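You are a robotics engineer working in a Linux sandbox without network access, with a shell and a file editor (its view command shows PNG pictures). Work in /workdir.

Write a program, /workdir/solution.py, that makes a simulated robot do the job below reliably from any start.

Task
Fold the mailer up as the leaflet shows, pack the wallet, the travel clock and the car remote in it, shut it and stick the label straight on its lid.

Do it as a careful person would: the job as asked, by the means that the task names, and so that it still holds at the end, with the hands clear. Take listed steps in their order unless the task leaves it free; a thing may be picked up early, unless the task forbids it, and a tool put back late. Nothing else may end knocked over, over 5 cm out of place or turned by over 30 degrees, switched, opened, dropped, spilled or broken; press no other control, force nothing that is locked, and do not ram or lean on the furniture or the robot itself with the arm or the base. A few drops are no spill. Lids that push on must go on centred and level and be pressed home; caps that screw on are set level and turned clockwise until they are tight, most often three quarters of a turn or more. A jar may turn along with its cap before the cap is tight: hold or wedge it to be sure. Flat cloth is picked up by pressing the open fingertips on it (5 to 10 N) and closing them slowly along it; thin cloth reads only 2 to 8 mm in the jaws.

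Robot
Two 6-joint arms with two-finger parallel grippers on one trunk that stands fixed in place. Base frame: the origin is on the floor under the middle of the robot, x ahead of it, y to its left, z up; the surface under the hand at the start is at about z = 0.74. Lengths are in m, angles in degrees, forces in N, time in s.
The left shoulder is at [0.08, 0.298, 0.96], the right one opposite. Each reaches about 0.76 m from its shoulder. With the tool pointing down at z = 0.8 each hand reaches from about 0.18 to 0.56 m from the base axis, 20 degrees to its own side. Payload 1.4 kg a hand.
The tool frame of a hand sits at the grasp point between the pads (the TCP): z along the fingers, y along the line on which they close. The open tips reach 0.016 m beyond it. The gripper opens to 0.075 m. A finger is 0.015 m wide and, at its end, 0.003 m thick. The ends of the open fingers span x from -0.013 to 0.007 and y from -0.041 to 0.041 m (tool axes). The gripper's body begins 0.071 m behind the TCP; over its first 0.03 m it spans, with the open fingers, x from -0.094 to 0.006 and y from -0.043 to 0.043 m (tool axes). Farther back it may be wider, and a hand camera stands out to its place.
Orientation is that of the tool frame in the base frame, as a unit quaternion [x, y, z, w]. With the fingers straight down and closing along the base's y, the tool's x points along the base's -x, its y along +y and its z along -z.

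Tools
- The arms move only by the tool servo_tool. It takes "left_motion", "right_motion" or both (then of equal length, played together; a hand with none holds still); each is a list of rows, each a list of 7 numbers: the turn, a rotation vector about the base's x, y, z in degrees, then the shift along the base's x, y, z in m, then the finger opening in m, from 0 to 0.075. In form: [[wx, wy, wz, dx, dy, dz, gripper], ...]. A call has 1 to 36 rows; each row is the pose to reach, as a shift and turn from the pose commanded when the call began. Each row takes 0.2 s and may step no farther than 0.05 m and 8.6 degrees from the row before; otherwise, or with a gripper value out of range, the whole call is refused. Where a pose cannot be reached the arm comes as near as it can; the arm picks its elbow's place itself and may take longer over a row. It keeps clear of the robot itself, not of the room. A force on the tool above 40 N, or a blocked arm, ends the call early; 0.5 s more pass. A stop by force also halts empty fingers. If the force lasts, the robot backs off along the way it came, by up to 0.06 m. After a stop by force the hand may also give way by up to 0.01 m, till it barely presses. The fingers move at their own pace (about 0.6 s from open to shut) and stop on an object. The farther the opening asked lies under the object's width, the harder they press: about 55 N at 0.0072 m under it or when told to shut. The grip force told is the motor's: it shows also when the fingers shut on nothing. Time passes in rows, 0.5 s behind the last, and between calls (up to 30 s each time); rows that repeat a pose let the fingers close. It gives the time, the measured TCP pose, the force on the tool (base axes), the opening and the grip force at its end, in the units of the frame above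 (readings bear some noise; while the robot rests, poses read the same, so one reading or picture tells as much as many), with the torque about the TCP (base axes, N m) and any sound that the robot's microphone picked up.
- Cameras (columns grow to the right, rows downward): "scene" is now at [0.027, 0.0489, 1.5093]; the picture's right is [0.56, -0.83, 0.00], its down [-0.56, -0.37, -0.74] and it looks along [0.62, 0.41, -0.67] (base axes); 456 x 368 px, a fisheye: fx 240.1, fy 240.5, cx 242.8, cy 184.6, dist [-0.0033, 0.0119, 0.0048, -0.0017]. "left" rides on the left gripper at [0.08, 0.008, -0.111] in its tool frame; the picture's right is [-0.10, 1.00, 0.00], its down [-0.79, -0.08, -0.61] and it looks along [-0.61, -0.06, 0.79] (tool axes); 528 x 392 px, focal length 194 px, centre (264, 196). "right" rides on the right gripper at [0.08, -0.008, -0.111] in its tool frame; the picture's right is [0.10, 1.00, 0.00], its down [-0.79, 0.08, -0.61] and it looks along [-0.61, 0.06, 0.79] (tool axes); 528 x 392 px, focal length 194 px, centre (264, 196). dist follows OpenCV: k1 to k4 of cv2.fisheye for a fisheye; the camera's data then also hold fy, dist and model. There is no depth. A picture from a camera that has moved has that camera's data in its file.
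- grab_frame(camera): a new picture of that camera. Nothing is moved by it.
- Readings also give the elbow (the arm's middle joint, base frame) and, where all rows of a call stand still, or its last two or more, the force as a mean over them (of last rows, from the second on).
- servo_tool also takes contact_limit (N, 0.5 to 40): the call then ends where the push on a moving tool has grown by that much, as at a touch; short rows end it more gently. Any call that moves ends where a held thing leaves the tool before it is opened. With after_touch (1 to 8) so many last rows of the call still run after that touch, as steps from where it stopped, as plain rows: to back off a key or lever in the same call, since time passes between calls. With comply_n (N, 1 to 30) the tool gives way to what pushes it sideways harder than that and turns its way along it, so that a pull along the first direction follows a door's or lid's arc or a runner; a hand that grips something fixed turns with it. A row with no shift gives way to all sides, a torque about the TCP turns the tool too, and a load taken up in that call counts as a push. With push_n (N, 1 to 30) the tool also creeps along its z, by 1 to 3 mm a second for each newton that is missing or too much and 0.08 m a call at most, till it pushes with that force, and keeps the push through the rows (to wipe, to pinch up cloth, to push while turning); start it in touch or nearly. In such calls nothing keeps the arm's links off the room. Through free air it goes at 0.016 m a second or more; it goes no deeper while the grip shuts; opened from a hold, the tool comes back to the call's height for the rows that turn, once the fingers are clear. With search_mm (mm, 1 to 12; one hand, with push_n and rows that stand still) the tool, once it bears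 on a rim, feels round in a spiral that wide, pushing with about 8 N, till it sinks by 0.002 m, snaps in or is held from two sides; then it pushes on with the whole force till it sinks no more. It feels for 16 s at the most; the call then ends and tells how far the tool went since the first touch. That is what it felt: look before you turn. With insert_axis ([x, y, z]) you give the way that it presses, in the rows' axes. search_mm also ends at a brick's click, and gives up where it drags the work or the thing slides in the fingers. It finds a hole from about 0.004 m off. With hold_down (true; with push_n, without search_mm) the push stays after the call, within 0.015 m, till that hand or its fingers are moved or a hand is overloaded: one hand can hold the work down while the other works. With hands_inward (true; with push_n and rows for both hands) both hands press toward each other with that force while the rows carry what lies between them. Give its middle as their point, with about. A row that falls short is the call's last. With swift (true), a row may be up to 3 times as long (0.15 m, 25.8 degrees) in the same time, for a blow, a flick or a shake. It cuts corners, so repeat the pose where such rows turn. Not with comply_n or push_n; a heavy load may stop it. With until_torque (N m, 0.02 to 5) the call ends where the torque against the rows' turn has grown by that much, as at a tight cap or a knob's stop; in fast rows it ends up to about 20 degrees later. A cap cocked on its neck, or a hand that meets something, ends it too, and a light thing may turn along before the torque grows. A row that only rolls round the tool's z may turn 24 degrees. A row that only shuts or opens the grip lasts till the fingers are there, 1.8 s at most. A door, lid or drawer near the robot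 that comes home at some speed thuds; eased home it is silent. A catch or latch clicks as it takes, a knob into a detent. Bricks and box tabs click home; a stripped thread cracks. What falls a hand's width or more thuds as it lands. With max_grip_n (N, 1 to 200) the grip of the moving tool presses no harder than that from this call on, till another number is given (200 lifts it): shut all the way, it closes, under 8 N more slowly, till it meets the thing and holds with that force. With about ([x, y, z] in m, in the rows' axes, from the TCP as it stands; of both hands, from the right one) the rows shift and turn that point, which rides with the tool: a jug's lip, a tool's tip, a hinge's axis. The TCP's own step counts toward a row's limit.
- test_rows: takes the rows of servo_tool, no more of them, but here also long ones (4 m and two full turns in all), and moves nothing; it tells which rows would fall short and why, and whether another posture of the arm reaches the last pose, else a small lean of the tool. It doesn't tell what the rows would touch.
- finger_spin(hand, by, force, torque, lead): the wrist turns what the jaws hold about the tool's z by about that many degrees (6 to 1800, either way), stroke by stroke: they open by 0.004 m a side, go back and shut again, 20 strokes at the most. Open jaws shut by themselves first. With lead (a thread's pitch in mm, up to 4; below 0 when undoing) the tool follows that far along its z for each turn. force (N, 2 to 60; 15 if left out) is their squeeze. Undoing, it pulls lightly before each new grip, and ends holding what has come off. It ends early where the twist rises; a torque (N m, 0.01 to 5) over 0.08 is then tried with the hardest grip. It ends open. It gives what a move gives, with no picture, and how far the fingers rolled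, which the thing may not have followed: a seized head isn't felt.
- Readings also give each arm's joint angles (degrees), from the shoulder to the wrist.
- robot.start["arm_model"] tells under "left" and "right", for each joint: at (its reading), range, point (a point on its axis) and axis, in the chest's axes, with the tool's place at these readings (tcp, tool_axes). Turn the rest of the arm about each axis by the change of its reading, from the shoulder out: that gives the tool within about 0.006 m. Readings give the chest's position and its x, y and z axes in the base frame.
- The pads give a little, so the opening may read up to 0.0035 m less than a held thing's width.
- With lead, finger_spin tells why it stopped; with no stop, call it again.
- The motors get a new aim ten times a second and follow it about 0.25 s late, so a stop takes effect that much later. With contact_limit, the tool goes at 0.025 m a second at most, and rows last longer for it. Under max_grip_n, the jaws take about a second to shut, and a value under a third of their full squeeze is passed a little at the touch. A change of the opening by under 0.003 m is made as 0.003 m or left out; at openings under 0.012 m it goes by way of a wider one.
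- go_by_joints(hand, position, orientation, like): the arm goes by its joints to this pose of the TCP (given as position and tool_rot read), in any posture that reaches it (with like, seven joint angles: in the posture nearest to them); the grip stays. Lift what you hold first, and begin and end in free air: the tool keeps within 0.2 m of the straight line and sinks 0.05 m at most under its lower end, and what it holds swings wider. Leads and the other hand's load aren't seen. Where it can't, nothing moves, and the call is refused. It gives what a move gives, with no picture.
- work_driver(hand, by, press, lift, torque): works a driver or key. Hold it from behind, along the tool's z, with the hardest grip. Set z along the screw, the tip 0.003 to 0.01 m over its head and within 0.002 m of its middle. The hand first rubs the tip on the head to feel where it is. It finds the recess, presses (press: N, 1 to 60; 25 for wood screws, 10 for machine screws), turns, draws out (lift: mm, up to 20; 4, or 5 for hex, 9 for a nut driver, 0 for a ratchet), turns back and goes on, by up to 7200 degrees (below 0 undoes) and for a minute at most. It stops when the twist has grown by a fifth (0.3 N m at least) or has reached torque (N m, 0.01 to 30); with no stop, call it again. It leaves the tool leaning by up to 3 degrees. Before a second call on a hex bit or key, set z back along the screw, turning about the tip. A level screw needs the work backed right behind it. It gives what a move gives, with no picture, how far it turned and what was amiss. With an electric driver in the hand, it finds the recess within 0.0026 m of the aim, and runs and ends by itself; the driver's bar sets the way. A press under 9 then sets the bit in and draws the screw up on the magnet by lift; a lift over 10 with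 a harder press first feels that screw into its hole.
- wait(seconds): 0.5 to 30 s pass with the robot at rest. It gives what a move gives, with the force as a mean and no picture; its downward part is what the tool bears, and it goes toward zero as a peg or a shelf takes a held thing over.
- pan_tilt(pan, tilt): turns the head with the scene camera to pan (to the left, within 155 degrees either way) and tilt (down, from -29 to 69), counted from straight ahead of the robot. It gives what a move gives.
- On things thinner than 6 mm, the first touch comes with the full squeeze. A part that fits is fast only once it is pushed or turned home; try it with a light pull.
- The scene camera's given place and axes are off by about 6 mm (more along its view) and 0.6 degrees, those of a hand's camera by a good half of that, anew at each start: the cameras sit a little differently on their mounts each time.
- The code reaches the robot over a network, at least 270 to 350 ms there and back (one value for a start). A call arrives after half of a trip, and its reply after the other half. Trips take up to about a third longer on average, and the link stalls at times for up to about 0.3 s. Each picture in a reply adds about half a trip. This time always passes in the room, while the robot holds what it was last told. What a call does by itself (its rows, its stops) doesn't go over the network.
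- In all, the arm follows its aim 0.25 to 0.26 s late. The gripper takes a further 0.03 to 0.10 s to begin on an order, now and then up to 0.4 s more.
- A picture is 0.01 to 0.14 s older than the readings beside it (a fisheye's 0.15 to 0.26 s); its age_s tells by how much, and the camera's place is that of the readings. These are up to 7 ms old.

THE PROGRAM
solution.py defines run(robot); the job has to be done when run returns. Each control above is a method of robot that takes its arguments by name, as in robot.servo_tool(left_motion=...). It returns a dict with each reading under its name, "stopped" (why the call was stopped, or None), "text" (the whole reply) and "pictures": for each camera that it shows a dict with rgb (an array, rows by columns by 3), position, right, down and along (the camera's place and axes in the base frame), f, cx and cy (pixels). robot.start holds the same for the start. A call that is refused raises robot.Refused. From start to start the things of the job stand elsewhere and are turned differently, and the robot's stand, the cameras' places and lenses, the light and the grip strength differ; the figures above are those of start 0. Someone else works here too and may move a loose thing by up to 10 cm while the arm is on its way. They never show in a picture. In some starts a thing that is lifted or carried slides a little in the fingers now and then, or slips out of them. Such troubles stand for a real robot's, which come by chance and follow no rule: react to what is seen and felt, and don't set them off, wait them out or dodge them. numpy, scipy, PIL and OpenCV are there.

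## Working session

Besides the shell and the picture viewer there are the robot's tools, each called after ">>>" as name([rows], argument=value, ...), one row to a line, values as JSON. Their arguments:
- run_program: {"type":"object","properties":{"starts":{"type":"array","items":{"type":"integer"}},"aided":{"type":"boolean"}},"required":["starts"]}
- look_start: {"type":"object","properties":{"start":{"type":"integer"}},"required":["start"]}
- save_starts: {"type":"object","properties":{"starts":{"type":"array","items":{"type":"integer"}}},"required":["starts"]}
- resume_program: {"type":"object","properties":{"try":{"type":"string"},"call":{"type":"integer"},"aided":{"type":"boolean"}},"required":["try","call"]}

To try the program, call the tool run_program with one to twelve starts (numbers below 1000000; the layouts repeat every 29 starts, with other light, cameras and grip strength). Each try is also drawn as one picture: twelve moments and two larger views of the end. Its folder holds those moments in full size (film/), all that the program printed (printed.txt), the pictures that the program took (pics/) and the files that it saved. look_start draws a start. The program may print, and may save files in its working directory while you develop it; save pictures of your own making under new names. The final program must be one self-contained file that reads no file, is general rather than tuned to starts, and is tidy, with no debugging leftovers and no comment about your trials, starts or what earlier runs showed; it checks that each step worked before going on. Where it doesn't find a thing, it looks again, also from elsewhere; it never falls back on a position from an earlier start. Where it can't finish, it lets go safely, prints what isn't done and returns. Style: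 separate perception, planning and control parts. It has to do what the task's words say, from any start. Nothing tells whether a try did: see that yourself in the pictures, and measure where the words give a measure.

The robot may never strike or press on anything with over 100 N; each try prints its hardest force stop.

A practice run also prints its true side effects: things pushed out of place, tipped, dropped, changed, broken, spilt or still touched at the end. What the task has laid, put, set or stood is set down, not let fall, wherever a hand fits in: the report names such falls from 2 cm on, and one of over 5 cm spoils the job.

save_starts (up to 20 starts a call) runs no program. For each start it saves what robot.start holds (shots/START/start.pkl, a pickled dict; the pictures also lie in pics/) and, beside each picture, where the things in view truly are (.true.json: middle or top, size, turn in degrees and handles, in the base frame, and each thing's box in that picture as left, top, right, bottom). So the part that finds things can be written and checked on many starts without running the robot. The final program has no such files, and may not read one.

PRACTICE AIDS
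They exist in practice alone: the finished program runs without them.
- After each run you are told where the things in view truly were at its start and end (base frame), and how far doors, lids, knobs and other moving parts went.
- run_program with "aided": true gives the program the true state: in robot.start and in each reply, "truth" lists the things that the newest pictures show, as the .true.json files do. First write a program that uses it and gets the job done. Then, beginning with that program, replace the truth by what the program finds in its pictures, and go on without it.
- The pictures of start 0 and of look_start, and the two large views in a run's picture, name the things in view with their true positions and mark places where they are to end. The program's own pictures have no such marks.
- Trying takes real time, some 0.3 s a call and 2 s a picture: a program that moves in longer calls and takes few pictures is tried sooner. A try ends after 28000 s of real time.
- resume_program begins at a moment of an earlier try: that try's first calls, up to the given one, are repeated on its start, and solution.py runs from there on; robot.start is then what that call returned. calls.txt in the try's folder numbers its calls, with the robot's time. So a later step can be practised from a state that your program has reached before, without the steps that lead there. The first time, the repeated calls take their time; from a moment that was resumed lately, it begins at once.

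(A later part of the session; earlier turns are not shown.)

```bash
cd /workdir && cat src/5_job.py
```

```text
# ======================================================================================================================
# The job
# ======================================================================================================================

class Worker:
    """What all steps share: doing manoeuvres on the mailer, looking at it and trying again."""

    def __init__(self, robot):
        self.world = World()
        self.rig = Rig(robot, self.world)
        self.hands, self.poses, self.folds = self.rig.hands, self.world.poses, self.world.folds
        self.eyes = Eyes(self.rig, self.world)
        self.planner = Planner(self.world, self.hands)
        self.holds = {}                     # for each hand that holds the mailer, the mailer's pose as that hand has it

    def go_on(self, plans, **options):
        plans = {side: placed(aims, side, self.holds.get(side, self.poses['mailer'])) for side, aims in plans.items()}
        if len(plans) == 1:
            self.rig.follow(*plans.popitem(), **options)
        else:
            self.rig.move(plans)

    def do(self, plans):
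        for side, aims in plans.items():
            self.rig.travel(side, aims[0].for_side(side).placed(self.poses['mailer']))
        self.go_on({side: aims[1:] for side, aims in plans.items()})

    def hold(self, plans):
        self.do(plans)
        self.holds.update({side: self.poses['mailer'] for side in plans})

    def release(self, plans):
        self.go_on({side: aims[-2::-1] for side, aims in plans.items()})
        for side in plans:
            del self.holds[side]

    def let_go(self, side, hold, folds):
        """Ends a hold, after which some folds are expected to spring to other angles, and looks."""
        if side in self.holds:
            self.release({side: hold})
            self.folds.update(folds)
            self.look()

    def slide(self, holds, stage):
        """The hands that hold the mailer at these waypoints take it to its place for a stage."""
        if not self.planner.is_placed(stage):
            start = self.poses['mailer']
            route = poses_between(start, start + pose_change(start, self.planner.places[stage]))
            self.rig.move({side: [aim.for_side(side).placed(pose) for pose in route] for side, aim in holds.items()})
            self.poses['mailer'] = route[-1]
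            self.holds.update({side: route[-1] for side in holds})

    def go_to(self, side, aim):
        if np.linalg.norm(self.hands[side].aim.tool[1] - aim.tool[1]) > 25:
            self.rig.travel(side, aim)

    def park(self):
        for side in SIDES:
            self.go_to(side, parked(side))

    def look(self, scans=None):
        """Measures the mailer with all cameras, if need be again with the free hands out of the way."""
        for where in (self.planner.watch_point, parked, self.planner.watch_point):
            for side in SIDES:
                if side not in self.holds:
                    self.go_to(side, where(side))
            if self.eyes.track_mailer(self.eyes.pictures('scene', *SIDES), scans or {}):
                return
        raise Trouble('the mailer is not to be made out')

    def back_off(self):
        for side, hand in self.hands.items():
            middles, radii = hand.spheres()
            if hand.adrift or len(hand.load) or min(clearance(middles, radii, self.world.obstacles()), (middles[:, 2] - radii).min()) < 10:
                self.rig.withdraw(side)
        self.holds.clear()

    def attempt(self, step, *arguments):
        """Does a step, and gets the hands free if it is interrupted. Tells whether it ran through."""
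        try:
            step(*arguments)
            return True
        except Trouble as trouble:
            print(f'Interrupted: {trouble}.')
            self.back_off()
            return False

    def until(self, done, step, check, failure, tries=4):
        """Repeats a step, which is told how often it has been tried, and a check, till it has worked."""
        for count in range(tries):
            if done():
                return
            self.attempt(step, count)
            check()
        if not done():
            raise Trouble(failure)

    def crease(self, name, least, step, scan, tries=4):
        """Repeats a step till a fold stands at an angle at least."""
        def check():
            self.world.loose.add(name)
            self.look({name: scan})

        self.until(lambda: self.folds[name] >= least, step, check, f'the {name} panel does not stay folded', tries)


class Preparer(Worker):
    """Finding the things, making room and bringing the blank to where it is folded."""

    HEAD_POSES = ((0, 60), (25, 52), (-25, 52))

    def survey(self):
        self.park()
        self.rig.turn_head(*self.HEAD_POSES[0])
        picture, = self.eyes.pictures('scene')
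        self.world.table = find_table(picture)
        self.world.leaflet = find_leaflet(picture, self.world)
        self.poses['mailer'] = self.look_round('mailer', self.eyes.find_blank, picture)
        self.poses['feeder'] = self.poses['label'] = self.look_round('label', self.eyes.find_feeder, picture)
        self.locate(*ITEM_SIZES)

    def look_round(self, name, find, picture):
        """What a finder makes of the picture, or else of new ones with the hands parked and the head turned."""
        found = find(picture)
        if found is None:
            self.park()
            for head in self.HEAD_POSES:
                self.rig.turn_head(*head)
                if (found := find(*self.eyes.pictures('scene'))) is not None:
                    break
            self.rig.turn_head(*self.HEAD_POSES[0])
        if found is None:
            raise Trouble(f'the {name} is not to be seen')
        return found

    def locate(self, *names):
        """Finds items, with the hands out of the way."""
        self.park()
        picture, = self.eyes.pictures('scene')
        for name in names:
            self.poses[name] = self.look_round(name, partial(self.eyes.find_item, name), picture)

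    def calibrate(self):
        """Measures the errors of the arms and the cameras from views of the flat blank."""
        self.eyes.calibration.placings.append(self.poses['mailer'])
        self.eyes.calibrate('scene')
        for side in SIDES:
            seen = 0
            for view in itertools.chain(self.planner.calibration_views(side), self.planner.calibration_views(side, 14)):
                if not self.attempt(self.rig.travel, side, view):
                    continue
                self.eyes.notice_shift()
                seen += self.eyes.calibrate(side)
                if seen == 8:
                    break
            if seen < 5:
                raise Trouble(f'the {NAME[side]} hand does not see the blank')
            self.go_to(side, parked(side))
        self.eyes.calibrate('scene')
        picture, = self.eyes.pictures('scene')
        self.poses['feeder'] = self.poses['label'] = self.look_round('label', self.eyes.find_feeder, picture)

    def pick_up(self, name, leads):
        """Takes up an item, if some grasp has room, and gives that grasp."""
        for _ in range(5):
            self.locate(name)
            choices = self.planner.grasps(name, self.poses[name], leads, self.world.obstacles(but=(name,)))
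            if not choices:
                return None
            side, lead, turn = choices[0]
            hand, planned = self.hands[side], self.poses[name]
            self.go_to(-side, parked(-side))
            self.rig.travel(side, take_up(grasp(name, lead).placed(planned + [0, 0, turn]))[0])
            if not self.eyes.close_up(name, side) or np.linalg.norm(pose_change(planned, self.poses[name]) * [1, 1, 2]) > 35:
                self.go_to(side, parked(side))
                continue
            *close, lift = take_up(grasp(name, lead).placed(self.poses[name] + [0, 0, turn]))
            self.rig.move({side: close})
            if is_gripped(name, hand.width):
                hand.load = load_of(name, lead)
                self.rig.move({side: [lift]})
                return side, lead, turn
            self.rig.withdraw(side)
        raise Trouble(f'the {name} cannot be taken up')

    def carry(self, name, side, aims):
        """Takes the item in a hand to the first waypoint, and sets it down by the others."""
        hand = self.hands[side]
        self.rig.travel(side, aims[0], but=(name,), pace=25)
        if not is_gripped(name, hand.width):
            raise Trouble(f'the {name} has slipped out of the jaws')
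        hand.load = NOTHING
        self.rig.move({side: aims[1:]})

    def put_aside(self, name, space):
        """Moves an item to where it is out of the way and can be taken up for packing."""
        for _ in range(4):
            if choice := self.pick_up(name, ANY_LEAD):
                break
            side, aims, end = self.planner.raking(name)
            self.rig.travel(side, aims[0])
            self.rig.move({side: aims[1:]})
            self.poses[name] = end
            self.go_to(side, parked(side))
        else:
            raise Trouble(f'the {name} is out of reach')
        side, lead, turn = choice
        pose = self.planner.resting_place(name, side, lead, turn, space)
        pose = self.poses[name] + [0, 0, turn] if pose is None else pose
        self.carry(name, side, put_down(grasp(name, lead).placed(pose), ITEM_SIZES[name][0]))
        self.poses[name] = pose
        self.go_to(side, parked(side))

    def clear_the_way(self, stages, route=()):
        """Puts aside the items that lie in the way of some stages and of the blank's route."""
        space = self.planner.work_space(stages, route)
        for name in sorted(ITEM_SIZES, key=lambda name: -abs(self.poses[name][1])):
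            self.until(lambda: clearance(*space, self.world.shape(name)) > 14, lambda _: self.put_aside(name, space),
                       lambda: self.locate(name), f'the {name} lies in the way')

    def place_blank(self):
        def stroke(_):
            route = self.planner.blank_route()
            self.clear_the_way(list(self.planner.stages), route)
            plans, end = self.planner.drag_stroke(route)
            for side, aims in plans.items():
                self.rig.travel(side, aims[0])
            self.rig.move({side: aims[1:] for side, aims in plans.items()})
            self.poses['mailer'] = end

        self.planner.plan_places()
        self.until(lambda: self.planner.is_placed('prise'), stroke, self.look, 'the blank does not get to its place', 12)
        self.clear_the_way(list(self.planner.stages))


class Job(Preparer):
    """The steps of the leaflet."""

    def raise_inner_walls(self):
        """They are the handles by which the blank is held."""
        def prise(side, attempt):
            hold = {-side: hold_far_outer_wall(16 + 2 * attempt)}
            self.hold(hold)
            self.do({side: prise_inner_wall(8 + 1.2 * attempt)})
            self.release(hold)

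        self.look()
        for side in SIDES:
            self.crease(part(side, 'inner'), 30, lambda attempt: prise(side, attempt), range(0, 75, 4), 5)

    def take_inner_walls(self, stage):
        """Both hands hold the blank by the upright inner walls, at its place for a stage."""
        self.go_on({side: [on_inner_wall(90, press=2)] for side in self.holds})
        self.hold({side: hold_inner_wall(self.folds[part(side, 'inner')]) for side in SIDES if side not in self.holds})
        self.slide({side: on_inner_wall(90, press=1) for side in SIDES}, stage)

    def anchor_blank(self):
        """The right hand alone goes on holding the blank down, which would otherwise rock back on its lid."""
        self.go_on({RIGHT: [on_inner_wall(ANCHORED, press=2), on_inner_wall(ANCHORED, press=12, dwell=1)]})
        self.release({LEFT: hold_inner_wall(50)})
        self.folds['right inner'] = ANCHORED

    def break_long_creases(self):
        def tilt(wall):
            lead = TILTS[wall][1]
            self.take_inner_walls(wall)
            for side in SIDES:
                self.go_on({side: regrip_inner_wall(0, lead)})
            self.go_on({side: tilt_base(wall) for side in SIDES})
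            for side in SIDES:
                self.go_on({side: regrip_inner_wall(lead, 0)})
            self.anchor_blank()

        def move(_):
            self.take_inner_walls('walls')
            self.anchor_blank()

        for wall in TILTS:
            self.crease(wall, 20, lambda _: tilt(wall), range(0, 60, 4))
        self.until(lambda: self.planner.is_placed('walls'), move, self.look, 'the blank does not get to its place')

    def raise_long_walls(self):
        def push(wall, count):
            if RIGHT not in self.holds:
                self.hold({RIGHT: hold_inner_wall(self.folds['right inner'], ANCHORED, 12)})
                self.look()
            self.do({LEFT: {'front': push_front_wall, 'back': push_back_wall}[wall](self.folds[wall], 149 + 2 * count)})

        self.world.loose.add('lid')
        for wall in ('back', 'front'):
            self.crease(wall, 77, partial(push, wall), range(20, 104, 4))
        self.let_go(RIGHT, hold_inner_wall(50, ANCHORED, 12), {'right inner': 52})

    def hold_front(self, side, stage):
        """A hand holds the box by its front wall, at its place for a stage."""
        if side not in self.holds:
            hold = hold_front_wall(self.folds['front'])
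            self.hold({side: hold[:-1]})
            self.slide({side: hold_front_wall(90, 1)[-1]}, stage)
            self.go_on({side: hold[-1:]})
            self.folds['front'] = 90
            self.look()

    def under_tuck(self, side, aims):
        """A hand does a manoeuvre while the other holds the box down by the tuck flap."""
        self.hold({-side: hold_tuck(self.folds['back'], self.folds['lid'])})
        self.do({side: aims})
        self.release({-side: hold_tuck()})

    def place_box(self, stage):
        def move(_):
            self.hold_front(LEFT, stage)
            self.release({LEFT: hold_front_wall(90)})

        self.until(lambda: self.planner.is_placed(stage), move, self.look, 'the box does not get to its place')

    def held(self, side, aims):
        """A hand does a manoeuvre on its side of the box while the other holds the front wall."""
        self.hold_front(-side, NAME[side])
        self.do({side: aims})

    def fold_ears(self, side):
        """Till a side is built, the back wall would give way under its ear, and is held by way of the tuck flap."""
        def back_ear(count):
            if wall_is_free and -side not in self.holds:
                self.hold({-side: hold_tuck(self.folds['back'], self.folds['lid'], 9, 10)})
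                self.folds.update({'back': 89, 'lid': 9})
                self.look()
            elif not wall_is_free:
                self.hold_front(-side, NAME[side])
            self.do({side: fold_back_ear(148 + 3 * count)})

        wall_is_free = self.folds[part(-side, 'outer')] < 90
        if wall_is_free:
            self.place_box(NAME[side])
        self.crease(part(side, 'back ear'), 60, back_ear, range(0, 104, 6))
        if wall_is_free:
            self.let_go(-side, hold_tuck(87, 6, 9), {'back': 82, 'lid': 6})
        self.crease(part(side, 'front ear'), 60, lambda count: self.held(side, fold_front_ear(143 + 3 * count)), range(0, 104, 6))

    def roll_side_in(self, side):
        """Rolls the side wall over the ears and presses it till its tabs click into the base."""
        outer, top, inner = (part(side, name) for name in ('outer', 'top', 'inner'))

        def hoist(_):
            if 2 * self.folds['back'] + self.folds['lid'] > 174:
                self.held(side, push_lid_back(self.folds['back'], self.folds['lid']))
                self.folds['lid'] = -5
            self.held(side, hoist_side(self.folds[inner]))

        def roll(_):
            self.crease(outer, 22, hoist, range(0, 70, 4), 3)
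            self.held(side, roll_side() + seat_palm())
            self.folds.update({outer: 55, top: 40, inner: 75})
            for press, squeeze in ((29, 6), (32, 8), (35, 11), (36, 7)):
                for aims in press_roll(press):
                    if self.rig.clicks == clicks:
                        self.go_on({side: aims}, max_grip_n=squeeze)
            self.go_on({side: leave_roll()})

        def check():
            if self.rig.clicks == clicks:
                self.look({outer: range(0, 94, 4), inner: range(40, 110, 4)})

        clicks = self.rig.clicks
        self.until(lambda: self.rig.clicks > clicks, roll, check, f'the {NAME[side]} side does not latch', 3)
        self.world.loose -= {name for name in PANELS if name.startswith(NAME[side])}
        self.folds.update({name: 90 for name in (outer, top, inner, part(side, 'front ear'), part(side, 'back ear'))})
        self.let_go(-side, hold_front_wall(90), {'front': 88, 'back': 87})

    def build_side(self, side):
        self.fold_ears(side)
        self.roll_side_in(side)

    def pack(self, name):
        def put_in(_):
            self.place_box('pack')
            choice = self.pick_up(name, PACKING[name][2])
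            if choice:
                side, lead, _ = choice
                self.carry(name, side, [aim.placed(self.poses['mailer']) for aim in put_in_box(name, lead)])
            else:
                self.put_aside(name, self.planner.work_space(['pack'], ()))

        def check():
            self.look()
            if self.eyes.sees_in_box(name):
                del self.poses[name]

        self.until(lambda: name not in self.poses, put_in, check, f'the {name} does not get into the box', 6)

    def fold_wings(self):
        self.place_box('shut')
        for side in SIDES:
            self.crease(part(side, 'wing'), 76, lambda n: self.under_tuck(side, fold_wing(151 + 4 * n)), range(0, 110, 4))

    def shut_lid(self):
        def close(_):
            self.hold({RIGHT: hold_tuck(self.folds['back'], self.folds['lid'])})
            self.hold({LEFT: hold_wing(self.folds['left wing'])})
            self.go_on({RIGHT: crease_tuck() + fold_tuck()})
            del self.holds[RIGHT]
            self.rig.trim(RIGHT, frame(self.poses['mailer'])[0].T[1:])
            self.go_on({RIGHT: [clasp_lid(0, wider, wider / 14).but(dwell=1) for wider in (36, 28, 20, 15, 10, 5, 0)]})
            self.go_on({LEFT: leave_wing()})
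            self.holds.clear()
            self.go_on({RIGHT: lower_lid()})
            self.rig.trim(RIGHT, np.eye(3)[2:])
            self.go_on({RIGHT: press_lid_home()})
            self.folds.update({'lid': 90, 'tuck': 90, **both('wing', 90)})

        self.crease('lid', 86, close, range(0, 94, 3), 1)

    def take_label(self):
        def peel(_):
            self.rig.travel(RIGHT, peel_label()[0].placed(self.poses['label']))
            self.eyes.close_up('label', RIGHT)
            self.rig.move({RIGHT: placed(peel_label(), RIGHT, self.poses['label'])})

        def check():
            if not self.eyes.close_up('label', RIGHT):
                del self.poses['label']
                self.hands[RIGHT].load = LABEL_LOAD

        self.until(lambda: 'label' not in self.poses, peel, check, 'the label does not come off its feeder')

    def stick_label(self):
        """One hand lays the label on the lid, and the other pins it there and then presses it on all over."""
        self.take_label()
        self.do({RIGHT: lay_label()})
        self.hands[RIGHT].load = NOTHING
        pin = dab(10 - LABEL_SPOT, 22, 8)
        self.hold({LEFT: pin})
        self.go_on({RIGHT: leave_label()})
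        self.release({LEFT: pin})
        self.look()
        box = self.poses['mailer']
        label = self.eyes.find_stuck_label(np.r_[to_world(box, [LABEL_SPOT, 0, 0])[:2], box[2]])
        if label is None:
            raise Trouble('the label is not on the lid')
        self.go_to(RIGHT, parked(RIGHT))
        self.rig.travel(LEFT, placed(press_label(), LEFT, label)[0])
        self.rig.move({LEFT: placed(press_label(), LEFT, label)})
        print(f'The label is on the lid, turned by {wrap(label[2] - box[2]):.0f} degrees.')

    def steps(self):
        return [('find the things', self.survey), ('measure the arms', self.calibrate), ('lay the blank straight', self.place_blank),
                ('raise the inner walls', self.raise_inner_walls), ('break the long creases', self.break_long_creases),
                ('raise the long walls', self.raise_long_walls),
                *((f'build the {NAME[side]} side', partial(self.build_side, side)) for side in SIDES),
                *((f'pack the {name}', partial(self.pack, name)) for name in PACKING),
                ('fold the wings', self.fold_wings), ('shut the lid', self.shut_lid), ('stick the label on', self.stick_label)]


def run(robot):
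    job = Job(robot)
    steps = job.steps()
    try:
        while steps:
            steps[0][1]()
            del steps[0]
    except (Trouble, robot.Refused) as trouble:
        print(f'Giving up: {trouble}. Not done: {", ".join(title for title, _ in steps)}.')
    try:
        job.back_off()
        job.park()
    except (Trouble, robot.Refused) as trouble:
        print(f'The hands are not parked: {trouble}.')
```

>>> run_program(starts=[6,8,18,11,0,24], aided=true)

```text
start 6: the program ran to its end; ended at 1334 s after 482 calls; force stops 1, the hardest at 40 N; side effects: none; picture: runs/115_start6/film.png
truly, at the start (base frame, m): mailer middle [0.422, 0.165, 0.741], turned 79.0 degrees; wallet middle [0.366, 0.442, 0.748], turned -65.0 degrees; mailer inside top [0.418, 0.166, 0.743], turned 79.0 degrees; travel clock middle [0.527, 0.546, 0.748], turned 0.0 degrees; car remote middle [0.346, -0.231, 0.748], turned -124.0 degrees; label middle [0.58, -0.202, 0.815], turned -108.0 degrees; mailer right back ear middle [0.364, 0.296, 0.741], turned to 0.0 degrees (shut 90.0, open 0.0); mailer right outer wall middle [0.448, 0.296, 0.741], turned to -0.0 degrees (shut 90.0, open 0.0); mailer right wall top middle [0.456, 0.334, 0.741], turned to -0.0 degrees (shut 90.0, open 0.0); mailer left back ear middle [0.318, 0.067, 0.741], turned to 0.0 degrees (shut 90.0, open 0.0); mailer right lid wing middle [0.281, 0.308, 0.741], turned to 0.0 degrees (shut 90.0, open 0.0); mailer left inner wall middle [0.38, -0.042, 0.741], turned to -0.0 degrees (shut 90.0, open 0.0); mailer left wall top middle [0.388, -0.005, 0.741], turned to -0.0 degrees (shut 90.0, open 0.0); mailer left lid wing middle [0.237, 0.087, 0.741], turned to 0.0 degrees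 (shut 90.0, open 0.0); mailer right inner wall middle [0.463, 0.372, 0.741], turned to -0.0 degrees (shut 90.0, open 0.0); mailer left outer wall middle [0.395, 0.034, 0.741], turned to -0.0 degrees (shut 90.0, open 0.0)
truly, at the end (base frame, m): label middle [0.58, -0.202, 0.815], turned -108.0 degrees
truly, parts that move: mailer right back ear turns from 90 (shut) to 0 (open) degrees: 0 at the start, -5.2 to 157.7 on the way, 89.4 at the end; mailer right outer wall turns from 90 (shut) to 0 (open) degrees: -0 at the start, -0.6 to 90.3 on the way, 89.6 at the end; mailer right wall top turns from 90 (shut) to 0 (open) degrees: -0 at the start, -0.5 to 84.3 on the way, 83.9 at the end; mailer left back ear turns from 90 (shut) to 0 (open) degrees: 0 at the start, -1.3 to 155.4 on the way, 89.4 at the end; mailer right lid wing turns from 90 (shut) to 0 (open) degrees: 0 at the start, 0 to 156.7 on the way, 89.2 at the end; mailer left inner wall turns from 90 (shut) to 0 (open) degrees: -0 at the start, -0 to 127.4 on the way, 89.5 at the end; mailer left wall top turns from 90 (shut) to 0 (open) degrees: -0 at the start, -0 to 90.3 on the way, 89.9 at the end; mailer left lid wing turns from 90 (shut) to 0 (open) degrees: 0 at the start, -0.1 to 158 on the way, 89.2 at the end
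FAIL shut the lid: Trouble('the lid panel does not stay folded') 1334

start 8: the program ran to its end; ended at 1321 s after 455 calls; force stops 0; side effects: none; picture: runs/115_start8/film.png
truly, at the start (base frame, m): mailer middle [0.549, 0.127, 0.741], turned 106.0 degrees; wallet middle [0.487, 0.422, 0.748], turned 128.0 degrees; mailer inside top [0.545, 0.126, 0.743], turned 106.0 degrees; travel clock middle [0.615, 0.419, 0.748], turned -116.0 degrees; car remote middle [0.494, -0.431, 0.748], turned -71.0 degrees; label middle [0.647, -0.343, 0.815], turned -76.0 degrees; mailer right lid wing middle [0.357, 0.188, 0.741], turned to 0.0 degrees (shut 90.0, open 0.0); mailer tuck flap middle [0.312, 0.057, 0.741], turned to -0.0 degrees (shut 90.0, open 0.0); mailer lid middle [0.388, 0.079, 0.741], turned to -0.0 degrees (shut 90.0, open 0.0); mailer right back ear middle [0.436, 0.215, 0.741], turned to 0.0 degrees (shut 90.0, open 0.0); mailer back wall middle [0.467, 0.103, 0.741], turned to -0.0 degrees (shut 90.0, open 0.0); mailer left lid wing middle [0.421, -0.029, 0.741], turned to 0.0 degrees (shut 90.0, open 0.0); mailer right outer wall middle [0.511, 0.255, 0.741], turned to -0.0 degrees (shut 90.0, open 0.0); mailer right wall top middle [0.5, 0.293, 0.741], turned to -0.0 degrees (shut 90.0, open 0.0); mailer left back ear middle [0.502, -0.008, 0.741], turned to 0.0 degrees (shut 90.0, open 0.0); mailer right inner wall middle [0.489, 0.329, 0.741], turned to -0.0 degrees (shut 90.0, open 0.0)
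truly, at the end (base frame, m): label middle [0.647, -0.343, 0.815], turned -76.0 degrees
truly, parts that move: mailer right lid wing turns from 90 (shut) to 0 (open) degrees: 0 at the start, 0 to 150.5 on the way, 89.2 at the end; mailer tuck flap turns from 90 (shut) to 0 (open) degrees: -0 at the start, -1.2 to 142.8 on the way, 88.2 at the end; mailer lid turns from 90 (shut) to 0 (open) degrees: -0 at the start, -1.6 to 91.4 on the way, 91.4 at the end; mailer right back ear turns from 90 (shut) to 0 (open) degrees: 0 at the start, -6.2 to 157.8 on the way, 89.4 at the end; mailer back wall turns from 90 (shut) to 0 (open) degrees: -0 at the start, -0 to 91.1 on the way, 91.1 at the end; mailer left lid wing turns from 90 (shut) to 0 (open) degrees: 0 at the start, 0 to 156.5 on the way, 89.2 at the end; mailer right outer wall turns from 90 (shut) to 0 (open) degrees: -0 at the start, -1.1 to 90.3 on the way, 89.7 at the end; mailer right wall top turns from 90 (shut) to 0 (open) degrees: -0 at the start, -0 to 81.9 on the way, 81.6 at the end
FAIL shut the lid: Trouble('the lid panel does not stay folded') 1321

start 18: the program ran to its end; ended at 1395 s after 508 calls; force stops 0; side effects: none; picture: runs/115_start18/film.png
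truly, at the start (base frame, m): mailer middle [0.213, 0.166, 0.741], turned -82.0 degrees; wallet middle [0.336, 0.557, 0.748], turned -147.0 degrees; mailer inside top [0.217, 0.167, 0.743], turned -82.0 degrees; travel clock middle [0.358, 0.432, 0.748], turned 148.0 degrees; car remote middle [0.237, -0.195, 0.748], turned 115.0 degrees; label middle [0.378, -0.28, 0.815], turned -89.0 degrees; label feeder middle [0.426, -0.28, 0.777], turned -89.0 degrees; mailer left back ear middle [0.279, 0.293, 0.741], turned to 0.0 degrees (shut 90.0, open 0.0); mailer left outer wall middle [0.194, 0.299, 0.741], turned to -0.0 degrees (shut 90.0, open 0.0); mailer left wall top middle [0.189, 0.338, 0.741], turned to -0.0 degrees (shut 90.0, open 0.0); mailer left lid wing middle [0.362, 0.302, 0.741], turned to 0.0 degrees (shut 90.0, open 0.0); mailer back wall middle [0.297, 0.178, 0.741], turned to -0.0 degrees (shut 90.0, open 0.0); mailer left inner wall middle [0.183, 0.375, 0.741], turned to -0.0 degrees (shut 90.0, open 0.0); mailer lid middle [0.379, 0.19, 0.741], turned to -0.0 degrees (shut 90.0, open 0.0); mailer front wall middle [0.13, 0.155, 0.741], turned to -0.0 degrees (shut 90.0, open 0.0); mailer tuck flap middle [0.457, 0.201, 0.741], turned to -0.0 degrees (shut 90.0, open 0.0)
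truly, at the end (base frame, m): label middle [0.354, -0.257, 0.784], turned -106.0 degrees; label feeder middle [0.426, -0.28, 0.777], turned -89.0 degrees
truly, parts that move: mailer left back ear turns from 90 (shut) to 0 (open) degrees: 0 at the start, -1.3 to 156.8 on the way, 89.4 at the end; mailer left outer wall turns from 90 (shut) to 0 (open) degrees: -0 at the start, -1.1 to 90.4 on the way, 89.6 at the end; mailer left wall top turns from 90 (shut) to 0 (open) degrees: -0 at the start, -0 to 90.2 on the way, 90 at the end; mailer left lid wing turns from 90 (shut) to 0 (open) degrees: 0 at the start, -0.2 to 155.3 on the way, 89.2 at the end; mailer back wall turns from 90 (shut) to 0 (open) degrees: -0 at the start, -0 to 91.1 on the way, 91.1 at the end; mailer left inner wall turns from 90 (shut) to 0 (open) degrees: -0 at the start, -0 to 127.7 on the way, 89.5 at the end; mailer lid turns from 90 (shut) to 0 (open) degrees: -0 at the start, -1.5 to 91.5 on the way, 91.5 at the end; mailer front wall turns from 90 (shut) to 0 (open) degrees: -0 at the start, -0 to 142.8 on the way, 89.3 at the end
FAIL stick the label on: Trouble('the label is not on the lid') 1394

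start 11: the program ran to its end; ended at 1329 s after 460 calls; force stops 0; side effects: none; picture: runs/115_start11/film.png
truly, at the start (base frame, m): mailer middle [0.388, 0.004, 0.741], turned -81.0 degrees; wallet middle [0.401, 0.49, 0.748], turned 153.0 degrees; mailer inside top [0.392, 0.005, 0.743], turned -81.0 degrees; travel clock middle [0.325, 0.33, 0.748], turned 50.0 degrees; car remote middle [0.535, -0.195, 0.748], turned 34.0 degrees; label middle [0.376, -0.354, 0.815], turned -106.0 degrees; mailer left inner wall middle [0.355, 0.213, 0.741], turned to -0.0 degrees (shut 90.0, open 0.0); mailer left wall top middle [0.361, 0.175, 0.741], turned to -0.0 degrees (shut 90.0, open 0.0); mailer left outer wall middle [0.367, 0.137, 0.741], turned to -0.0 degrees (shut 90.0, open 0.0); label feeder middle [0.422, -0.367, 0.777], turned -106.0 degrees; mailer left back ear middle [0.451, 0.133, 0.741], turned to 0.0 degrees (shut 90.0, open 0.0); mailer left front ear middle [0.288, 0.107, 0.741], turned to -0.0 degrees (shut 90.0, open 0.0); mailer left lid wing middle [0.534, 0.142, 0.741], turned to 0.0 degrees (shut 90.0, open 0.0); mailer back wall middle [0.471, 0.018, 0.741], turned to -0.0 degrees (shut 90.0, open 0.0); mailer front wall middle [0.305, -0.009, 0.741], turned to 0.0 degrees (shut 90.0, open 0.0); mailer lid middle [0.553, 0.031, 0.741], turned to -0.0 degrees (shut 90.0, open 0.0)
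truly, at the end (base frame, m): label middle [0.416, -0.046, 0.812], turned -94.0 degrees; label feeder middle [0.422, -0.367, 0.777], turned -106.0 degrees
truly, parts that move: mailer left inner wall turns from 90 (shut) to 0 (open) degrees: -0 at the start, -0 to 128.3 on the way, 89.9 at the end; mailer left wall top turns from 90 (shut) to 0 (open) degrees: -0 at the start, -0 to 89.9 on the way, 89.5 at the end; mailer left outer wall turns from 90 (shut) to 0 (open) degrees: -0 at the start, -0.8 to 90.4 on the way, 89.6 at the end; mailer left back ear turns from 90 (shut) to 0 (open) degrees: 0 at the start, -1.3 to 153 on the way, 89.4 at the end; mailer left front ear turns from 90 (shut) to 0 (open) degrees: -0 at the start, -1.1 to 134.5 on the way, 89.4 at the end; mailer left lid wing turns from 90 (shut) to 0 (open) degrees: 0 at the start, -0.3 to 155 on the way, 89.2 at the end; mailer back wall turns from 90 (shut) to 0 (open) degrees: -0 at the start, -0 to 91.1 on the way, 91.1 at the end; mailer front wall turns from 90 (shut) to 0 (open) degrees: 0 at the start, 0 to 143.3 on the way, 89.3 at the end
The label is on the lid, turned by -0 degrees.
OK 1329

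start 0: the program ran to its end; ended at 1409 s after 497 calls; force stops 0; side effects: none; picture: runs/115_start0/film.png
truly, at the start (base frame, m): mailer middle [0.415, 0.146, 0.741], turned 22.0 degrees; wallet middle [0.37, 0.535, 0.748], turned -57.0 degrees; mailer inside top [0.414, 0.15, 0.743], turned 22.0 degrees; travel clock middle [0.541, 0.518, 0.748], turned -55.0 degrees; car remote middle [0.407, -0.11, 0.748], turned 50.0 degrees; label middle [0.441, -0.235, 0.815], turned -90.0 degrees; mailer left lid wing middle [0.249, 0.259, 0.741], turned to 0.0 degrees (shut 90.0, open 0.0); mailer lid middle [0.353, 0.302, 0.741], turned to -0.0 degrees (shut 90.0, open 0.0); mailer left back ear middle [0.276, 0.18, 0.741], turned to 0.0 degrees (shut 90.0, open 0.0); mailer tuck flap middle [0.324, 0.375, 0.741], turned to -0.0 degrees (shut 90.0, open 0.0); mailer back wall middle [0.384, 0.225, 0.741], turned to -0.0 degrees (shut 90.0, open 0.0); mailer left outer wall middle [0.291, 0.096, 0.741], turned to -0.0 degrees (shut 90.0, open 0.0); mailer right lid wing middle [0.459, 0.342, 0.741], turned to 0.0 degrees (shut 90.0, open 0.0); mailer left wall top middle [0.254, 0.082, 0.741], turned to -0.0 degrees (shut 90.0, open 0.0); label feeder middle [0.489, -0.235, 0.777], turned -90.0 degrees; mailer right back ear middle [0.493, 0.266, 0.741], turned to 0.0 degrees (shut 90.0, open 0.0)
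truly, at the end (base frame, m): label middle [0.415, -0.028, 0.812], turned -95.0 degrees
truly, parts that move: mailer left lid wing turns from 90 (shut) to 0 (open) degrees: 0 at the start, -3.3 to 157.1 on the way, 89.2 at the end; mailer lid turns from 90 (shut) to 0 (open) degrees: -0 at the start, -1.5 to 91.5 on the way, 91.4 at the end; mailer left back ear turns from 90 (shut) to 0 (open) degrees: 0 at the start, -1.3 to 152.3 on the way, 89.4 at the end; mailer tuck flap turns from 90 (shut) to 0 (open) degrees: -0 at the start, -0.2 to 149.6 on the way, 88.2 at the end; mailer back wall turns from 90 (shut) to 0 (open) degrees: -0 at the start, -0 to 91.1 on the way, 91.1 at the end; mailer left outer wall turns from 90 (shut) to 0 (open) degrees: -0 at the start, -0.3 to 90.4 on the way, 89.6 at the end; mailer right lid wing turns from 90 (shut) to 0 (open) degrees: 0 at the start, 0 to 154.3 on the way, 89.2 at the end; mailer left wall top turns from 90 (shut) to 0 (open) degrees: -0 at the start, -0 to 89.7 on the way, 89.3 at the end
The label is on the lid, turned by -0 degrees.
OK 1409

start 24: the program ran to its end; ended at 1461 s after 495 calls; force stops 0; side effects: none; picture: runs/115_start24/film.png
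truly, at the start (base frame, m): mailer middle [0.374, 0.117, 0.741], turned -120.0 degrees; wallet middle [0.507, 0.495, 0.748], turned 130.0 degrees; mailer inside top [0.377, 0.115, 0.743], turned -120.0 degrees; travel clock middle [0.589, 0.369, 0.748], turned 86.0 degrees; car remote middle [0.569, -0.093, 0.751], turned 52.0 degrees; label middle [0.609, -0.213, 0.815], turned -125.0 degrees; mailer left front ear middle [0.361, 0.259, 0.742], turned to -0.0 degrees (shut 90.0, open 0.0); mailer front wall middle [0.301, 0.159, 0.741], turned to -0.0 degrees (shut 90.0, open 0.0); mailer left outer wall middle [0.441, 0.233, 0.741], turned to -0.0 degrees (shut 90.0, open 0.0); mailer left wall top middle [0.461, 0.266, 0.741], turned to -0.0 degrees (shut 90.0, open 0.0); mailer left inner wall middle [0.48, 0.299, 0.741], turned to -0.0 degrees (shut 90.0, open 0.0); mailer right front ear middle [0.243, 0.058, 0.741], turned to -0.0 degrees (shut 90.0, open 0.0); mailer left back ear middle [0.504, 0.176, 0.741], turned to 0.0 degrees (shut 90.0, open 0.0); mailer back wall middle [0.447, 0.074, 0.741], turned to -0.0 degrees (shut 90.0, open 0.0); mailer right outer wall middle [0.306, 0.001, 0.741], turned to 0.0 degrees (shut 90.0, open 0.0); mailer right wall top middle [0.286, -0.032, 0.741], turned to -0.0 degrees (shut 90.0, open 0.0)
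truly, at the end (base frame, m): label middle [0.414, -0.032, 0.812], turned -98.0 degrees
truly, parts that move: mailer left front ear turns from 90 (shut) to 0 (open) degrees: -0 at the start, -12.2 to 135.6 on the way, 89.4 at the end; mailer front wall turns from 90 (shut) to 0 (open) degrees: -0 at the start, -0 to 142.4 on the way, 89.3 at the end; mailer left outer wall turns from 90 (shut) to 0 (open) degrees: -0 at the start, -1.5 to 90.4 on the way, 89.6 at the end; mailer left wall top turns from 90 (shut) to 0 (open) degrees: -0 at the start, -0 to 90.4 on the way, 89.9 at the end; mailer left inner wall turns from 90 (shut) to 0 (open) degrees: -0 at the start, -0 to 132.8 on the way, 89.5 at the end; mailer right front ear turns from 90 (shut) to 0 (open) degrees: -0 at the start, -12.2 to 155.7 on the way, 89.4 at the end; mailer left back ear turns from 90 (shut) to 0 (open) degrees: 0 at the start, -1.3 to 154.8 on the way, 89.4 at the end; mailer back wall turns from 90 (shut) to 0 (open) degrees: -0 at the start, -0 to 91.1 on the way, 91.1 at the end
The label is on the lid, turned by -2 degrees.
OK 1461
```

```bash
cd /workdir && for s in 6 8 18 11 0 24; do echo "== $s"; wc -l runs/115_start$s/dev.txt; grep -n -i -E "interr|LOST|in box|label|end|FAIL|step" runs/115_start$s/dev.txt | cut -c1-260; done
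```

```text
== 6
98 runs/115_start6/dev.txt
66:362   988    INTERRUPTED stopped in row 12 (right hand): the force on the tool passed its limit at 40 N (the readings are from after the stop); the commanded pose is now the measured one
69:372  1004 in box remote False 0.0 [338. -29.   8.] -88 tilt 0 [0.74, 0.756]
73:387  1047 in box remote True 0.32 [39. -0. 11.] -90 tilt 0 [0.743, 0.759]
78:402  1098 in box clock True 0.51 [-28.  -5.  11.] -90 tilt 0 [0.743, 0.759]
83:417  1143 in box wallet True 0.88 [-4.  8. 28.] 1 tilt 0 [0.759, 0.776]
95:477  1321 FAIL shut the lid: Trouble('the lid panel does not stay folded') 
97:480  1321 end ro=90 rt=84 li=90 lt=90 ri=95 lo=90 li=91 fr=89 [186.5 168.   75. ] -15 tilt 0 [0.815, 0.816]
98:482  1334 END FAIL shut the lid: Trouble('the lid panel does not stay folded')
== 8
90 runs/115_start8/dev.txt
65:357  1014 in box remote True 0.34 [41.2  8.3 11. ] 89 tilt 0 [0.743, 0.759]
70:372  1070 in box clock True 0.58 [-29.1  -4.5  11. ] 89 tilt 0 [0.743, 0.759]
75:387  1120 in box wallet True 0.85 [-5.8 10.1 28. ] -1 tilt 0 [0.759, 0.776]
87:450  1308 FAIL shut the lid: Trouble('the lid panel does not stay folded') 
89:453  1308 end li=91 ro=90 rt=82 ri=98 li=90 lt=90 lo=90 fr=89 [301.8 256.3  75. ] 19 tilt 0 [0.815, 0.816]
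90:455  1321 END FAIL shut the lid: Trouble('the lid panel does not stay folded')
== 18
104 runs/115_start18/dev.txt
59:342   922 in box remote False 0.0 [ 196. -137.    8.] -29 tilt 0 [0.74, 0.756]
64:359   967 in box remote False 0.0 [ 187. -134.    8.] -29 tilt 0 [0.74, 0.756]
69:376  1011 in box remote False 0.0 [ 187. -133.    8.] -27 tilt 0 [0.74, 0.756]
73:391  1056 in box remote True 0.32 [43.  8. 11.] -90 tilt 0 [0.743, 0.759]
79:410  1111 in box clock True 0.56 [-27.  -4.  11.] -90 tilt 0 [0.743, 0.759]
84:425  1158 in box wallet True 0.81 [-5.  9. 28.] 0 tilt 0 [0.759, 0.776]
96:484  1336 == 13 stick the label on
97:486  1340 close label True 0.66 scene err [-0.3 -2.8 -0.9] err [-0.9 -2.  -0.2]
98:489  1351 close label False 0.37 scene err [ 23.4 -24.7  16.8] err [ 23.4 -24.7  16.8]
100:503  1381 label None 0.0 [248.5 -40.5  44. ] -11 tilt 70 [0.74, 0.828]
101:503  1381 FAIL stick the label on: Trouble('the label is not on the lid') 
103:506  1381 end lo=90 lt=90 li=90 li=92 fr=89 ro=90 rt=84 ri=96 [248.5 -40.5  44. ] -11 tilt 70 [0.74, 0.828]
104:508  1394 END FAIL stick the label on: Trouble('the label is not on the lid')
== 11
89 runs/115_start11/dev.txt
60:338   940 in box remote True 0.33 [39.2  8.3 11. ] -90 tilt 0 [0.743, 0.759]
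65:353   984 in box clock True 0.51 [-29.1  -5.5  11. ] -90 tilt 0 [0.743, 0.759]
70:368  1035 in box wallet True 0.86 [-2.8 10.1 28. ] 1 tilt 1 [0.759, 0.776]
82:428  1214 == 13 stick the label on
83:430  1220 close label True 0.65 scene err [-0.2 -2.  -0.6] err [-0.4 -0.4 -0.2]
84:433  1230 close label False 0.03 scene err [ 8.6 -3.4 -0.2] err [ 8.6 -3.4 -0.2]
86:447  1260 label [-0.9 -1.6 -0.1] 0.81 [18.1 -0.7 73. ] 0 tilt 3 [0.811, 0.814]
88:459  1321 end li=90 lt=90 lo=90 ba=91 fr=89 li=91 ro=90 rt=84 ri=96 tu=88 [18.1 -0.7 72. ] 0 tilt 2 [0.81, 0.814]
89:460  1329 END OK
== 0
98 runs/115_start0/dev.txt
63:350   962 in box remote False 0.23 [39.9  8.7 11. ] -89 tilt 0 [0.743, 0.759]
64:364   987    INTERRUPTED the remote is not to be seen
67:370   997 in box remote True 0.27 [39.9  8.7 11. ] -89 tilt 0 [0.743, 0.759]
72:385  1049 in box clock True 0.49 [-29.  -5.  11.] 89 tilt 0 [0.743, 0.759]
77:400  1100 in box wallet True 0.88 [-6.  9. 28.] -1 tilt 0 [0.759, 0.776]
89:460  1280 == 13 stick the label on
90:462  1285 close label True 0.74 scene err [ 2.  -1.4  0.4] err [3.5 0.3 0.5]
91:465  1296 close label True 0.67 scene err [ 9.5 -0.8  8.5] err [ 2.8 -0.2  0. ]
92:467  1298 close label True 0.77 scene err [ 2.8 -0.2  0. ] err [ 2.6 -0.3  0.1]
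93:470  1310 close label False 0.08 scene err [ 9.6 -0.3  0.1] err [ 9.6 -0.3  0.1]
95:484  1340 label [ 2.3 -2.2 -0.1] 0.9 [18.   0.6 73. ] 0 tilt 3 [0.811, 0.814]
97:496  1401 end li=91 tu=88 ba=91 lo=90 lt=89 li=90 fr=89 ro=90 rt=84 ri=96 [18.   0.6 72. ] 0 tilt 2 [0.811, 0.814]
98:497  1409 END OK
== 24
99 runs/115_start24/dev.txt
43:255   713 look [] [403.  14. -98.] moved [23. 19. -0.] true fr=90 li=54 ba=89 li=5 | est  | err [-23.2 -18.7   0.1] rt=5 ri=-4 sh 0.59 0.6s LOST
45:259   720    INTERRUPTED the left hand cannot reach that far
64:350   990 in box remote True 0.28 [35.4  9.8 11. ] 87 tilt 0 [0.743, 0.759]
71:371  1052 in box clock False 0.0 [-318.9  123.2    8. ] -55 tilt 0 [0.74, 0.756]
75:386  1100 in box clock True 0.53 [-30.1  -3.   11. ] 89 tilt 0 [0.743, 0.759]
80:401  1154 in box wallet True 0.84 [-4.6  8.3 28. ] -1 tilt 1 [0.759, 0.776]
92:463  1343 == 13 stick the label on
93:465  1348 close label True 0.67 scene err [1.7 0.6 0.5] err [-0.6  0.4  0.7]
94:468  1359 close label False 0.06 scene err [ 5.3 -3.7  0.7] err [ 5.3 -3.7  0.7]
96:482  1391 label [ 4.1  0.6 -1.7] 0.76 [10.9  1.1 72. ] -2 tilt 3 [0.81, 0.814]
98:494  1452 end fr=89 lo=90 lt=90 li=90 ba=91 ro=90 rt=84 ri=95 li=91 tu=88 [10.9  1.1 72. ] -2 tilt 3 [0.811, 0.814]
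99:495  1461 END OK
```

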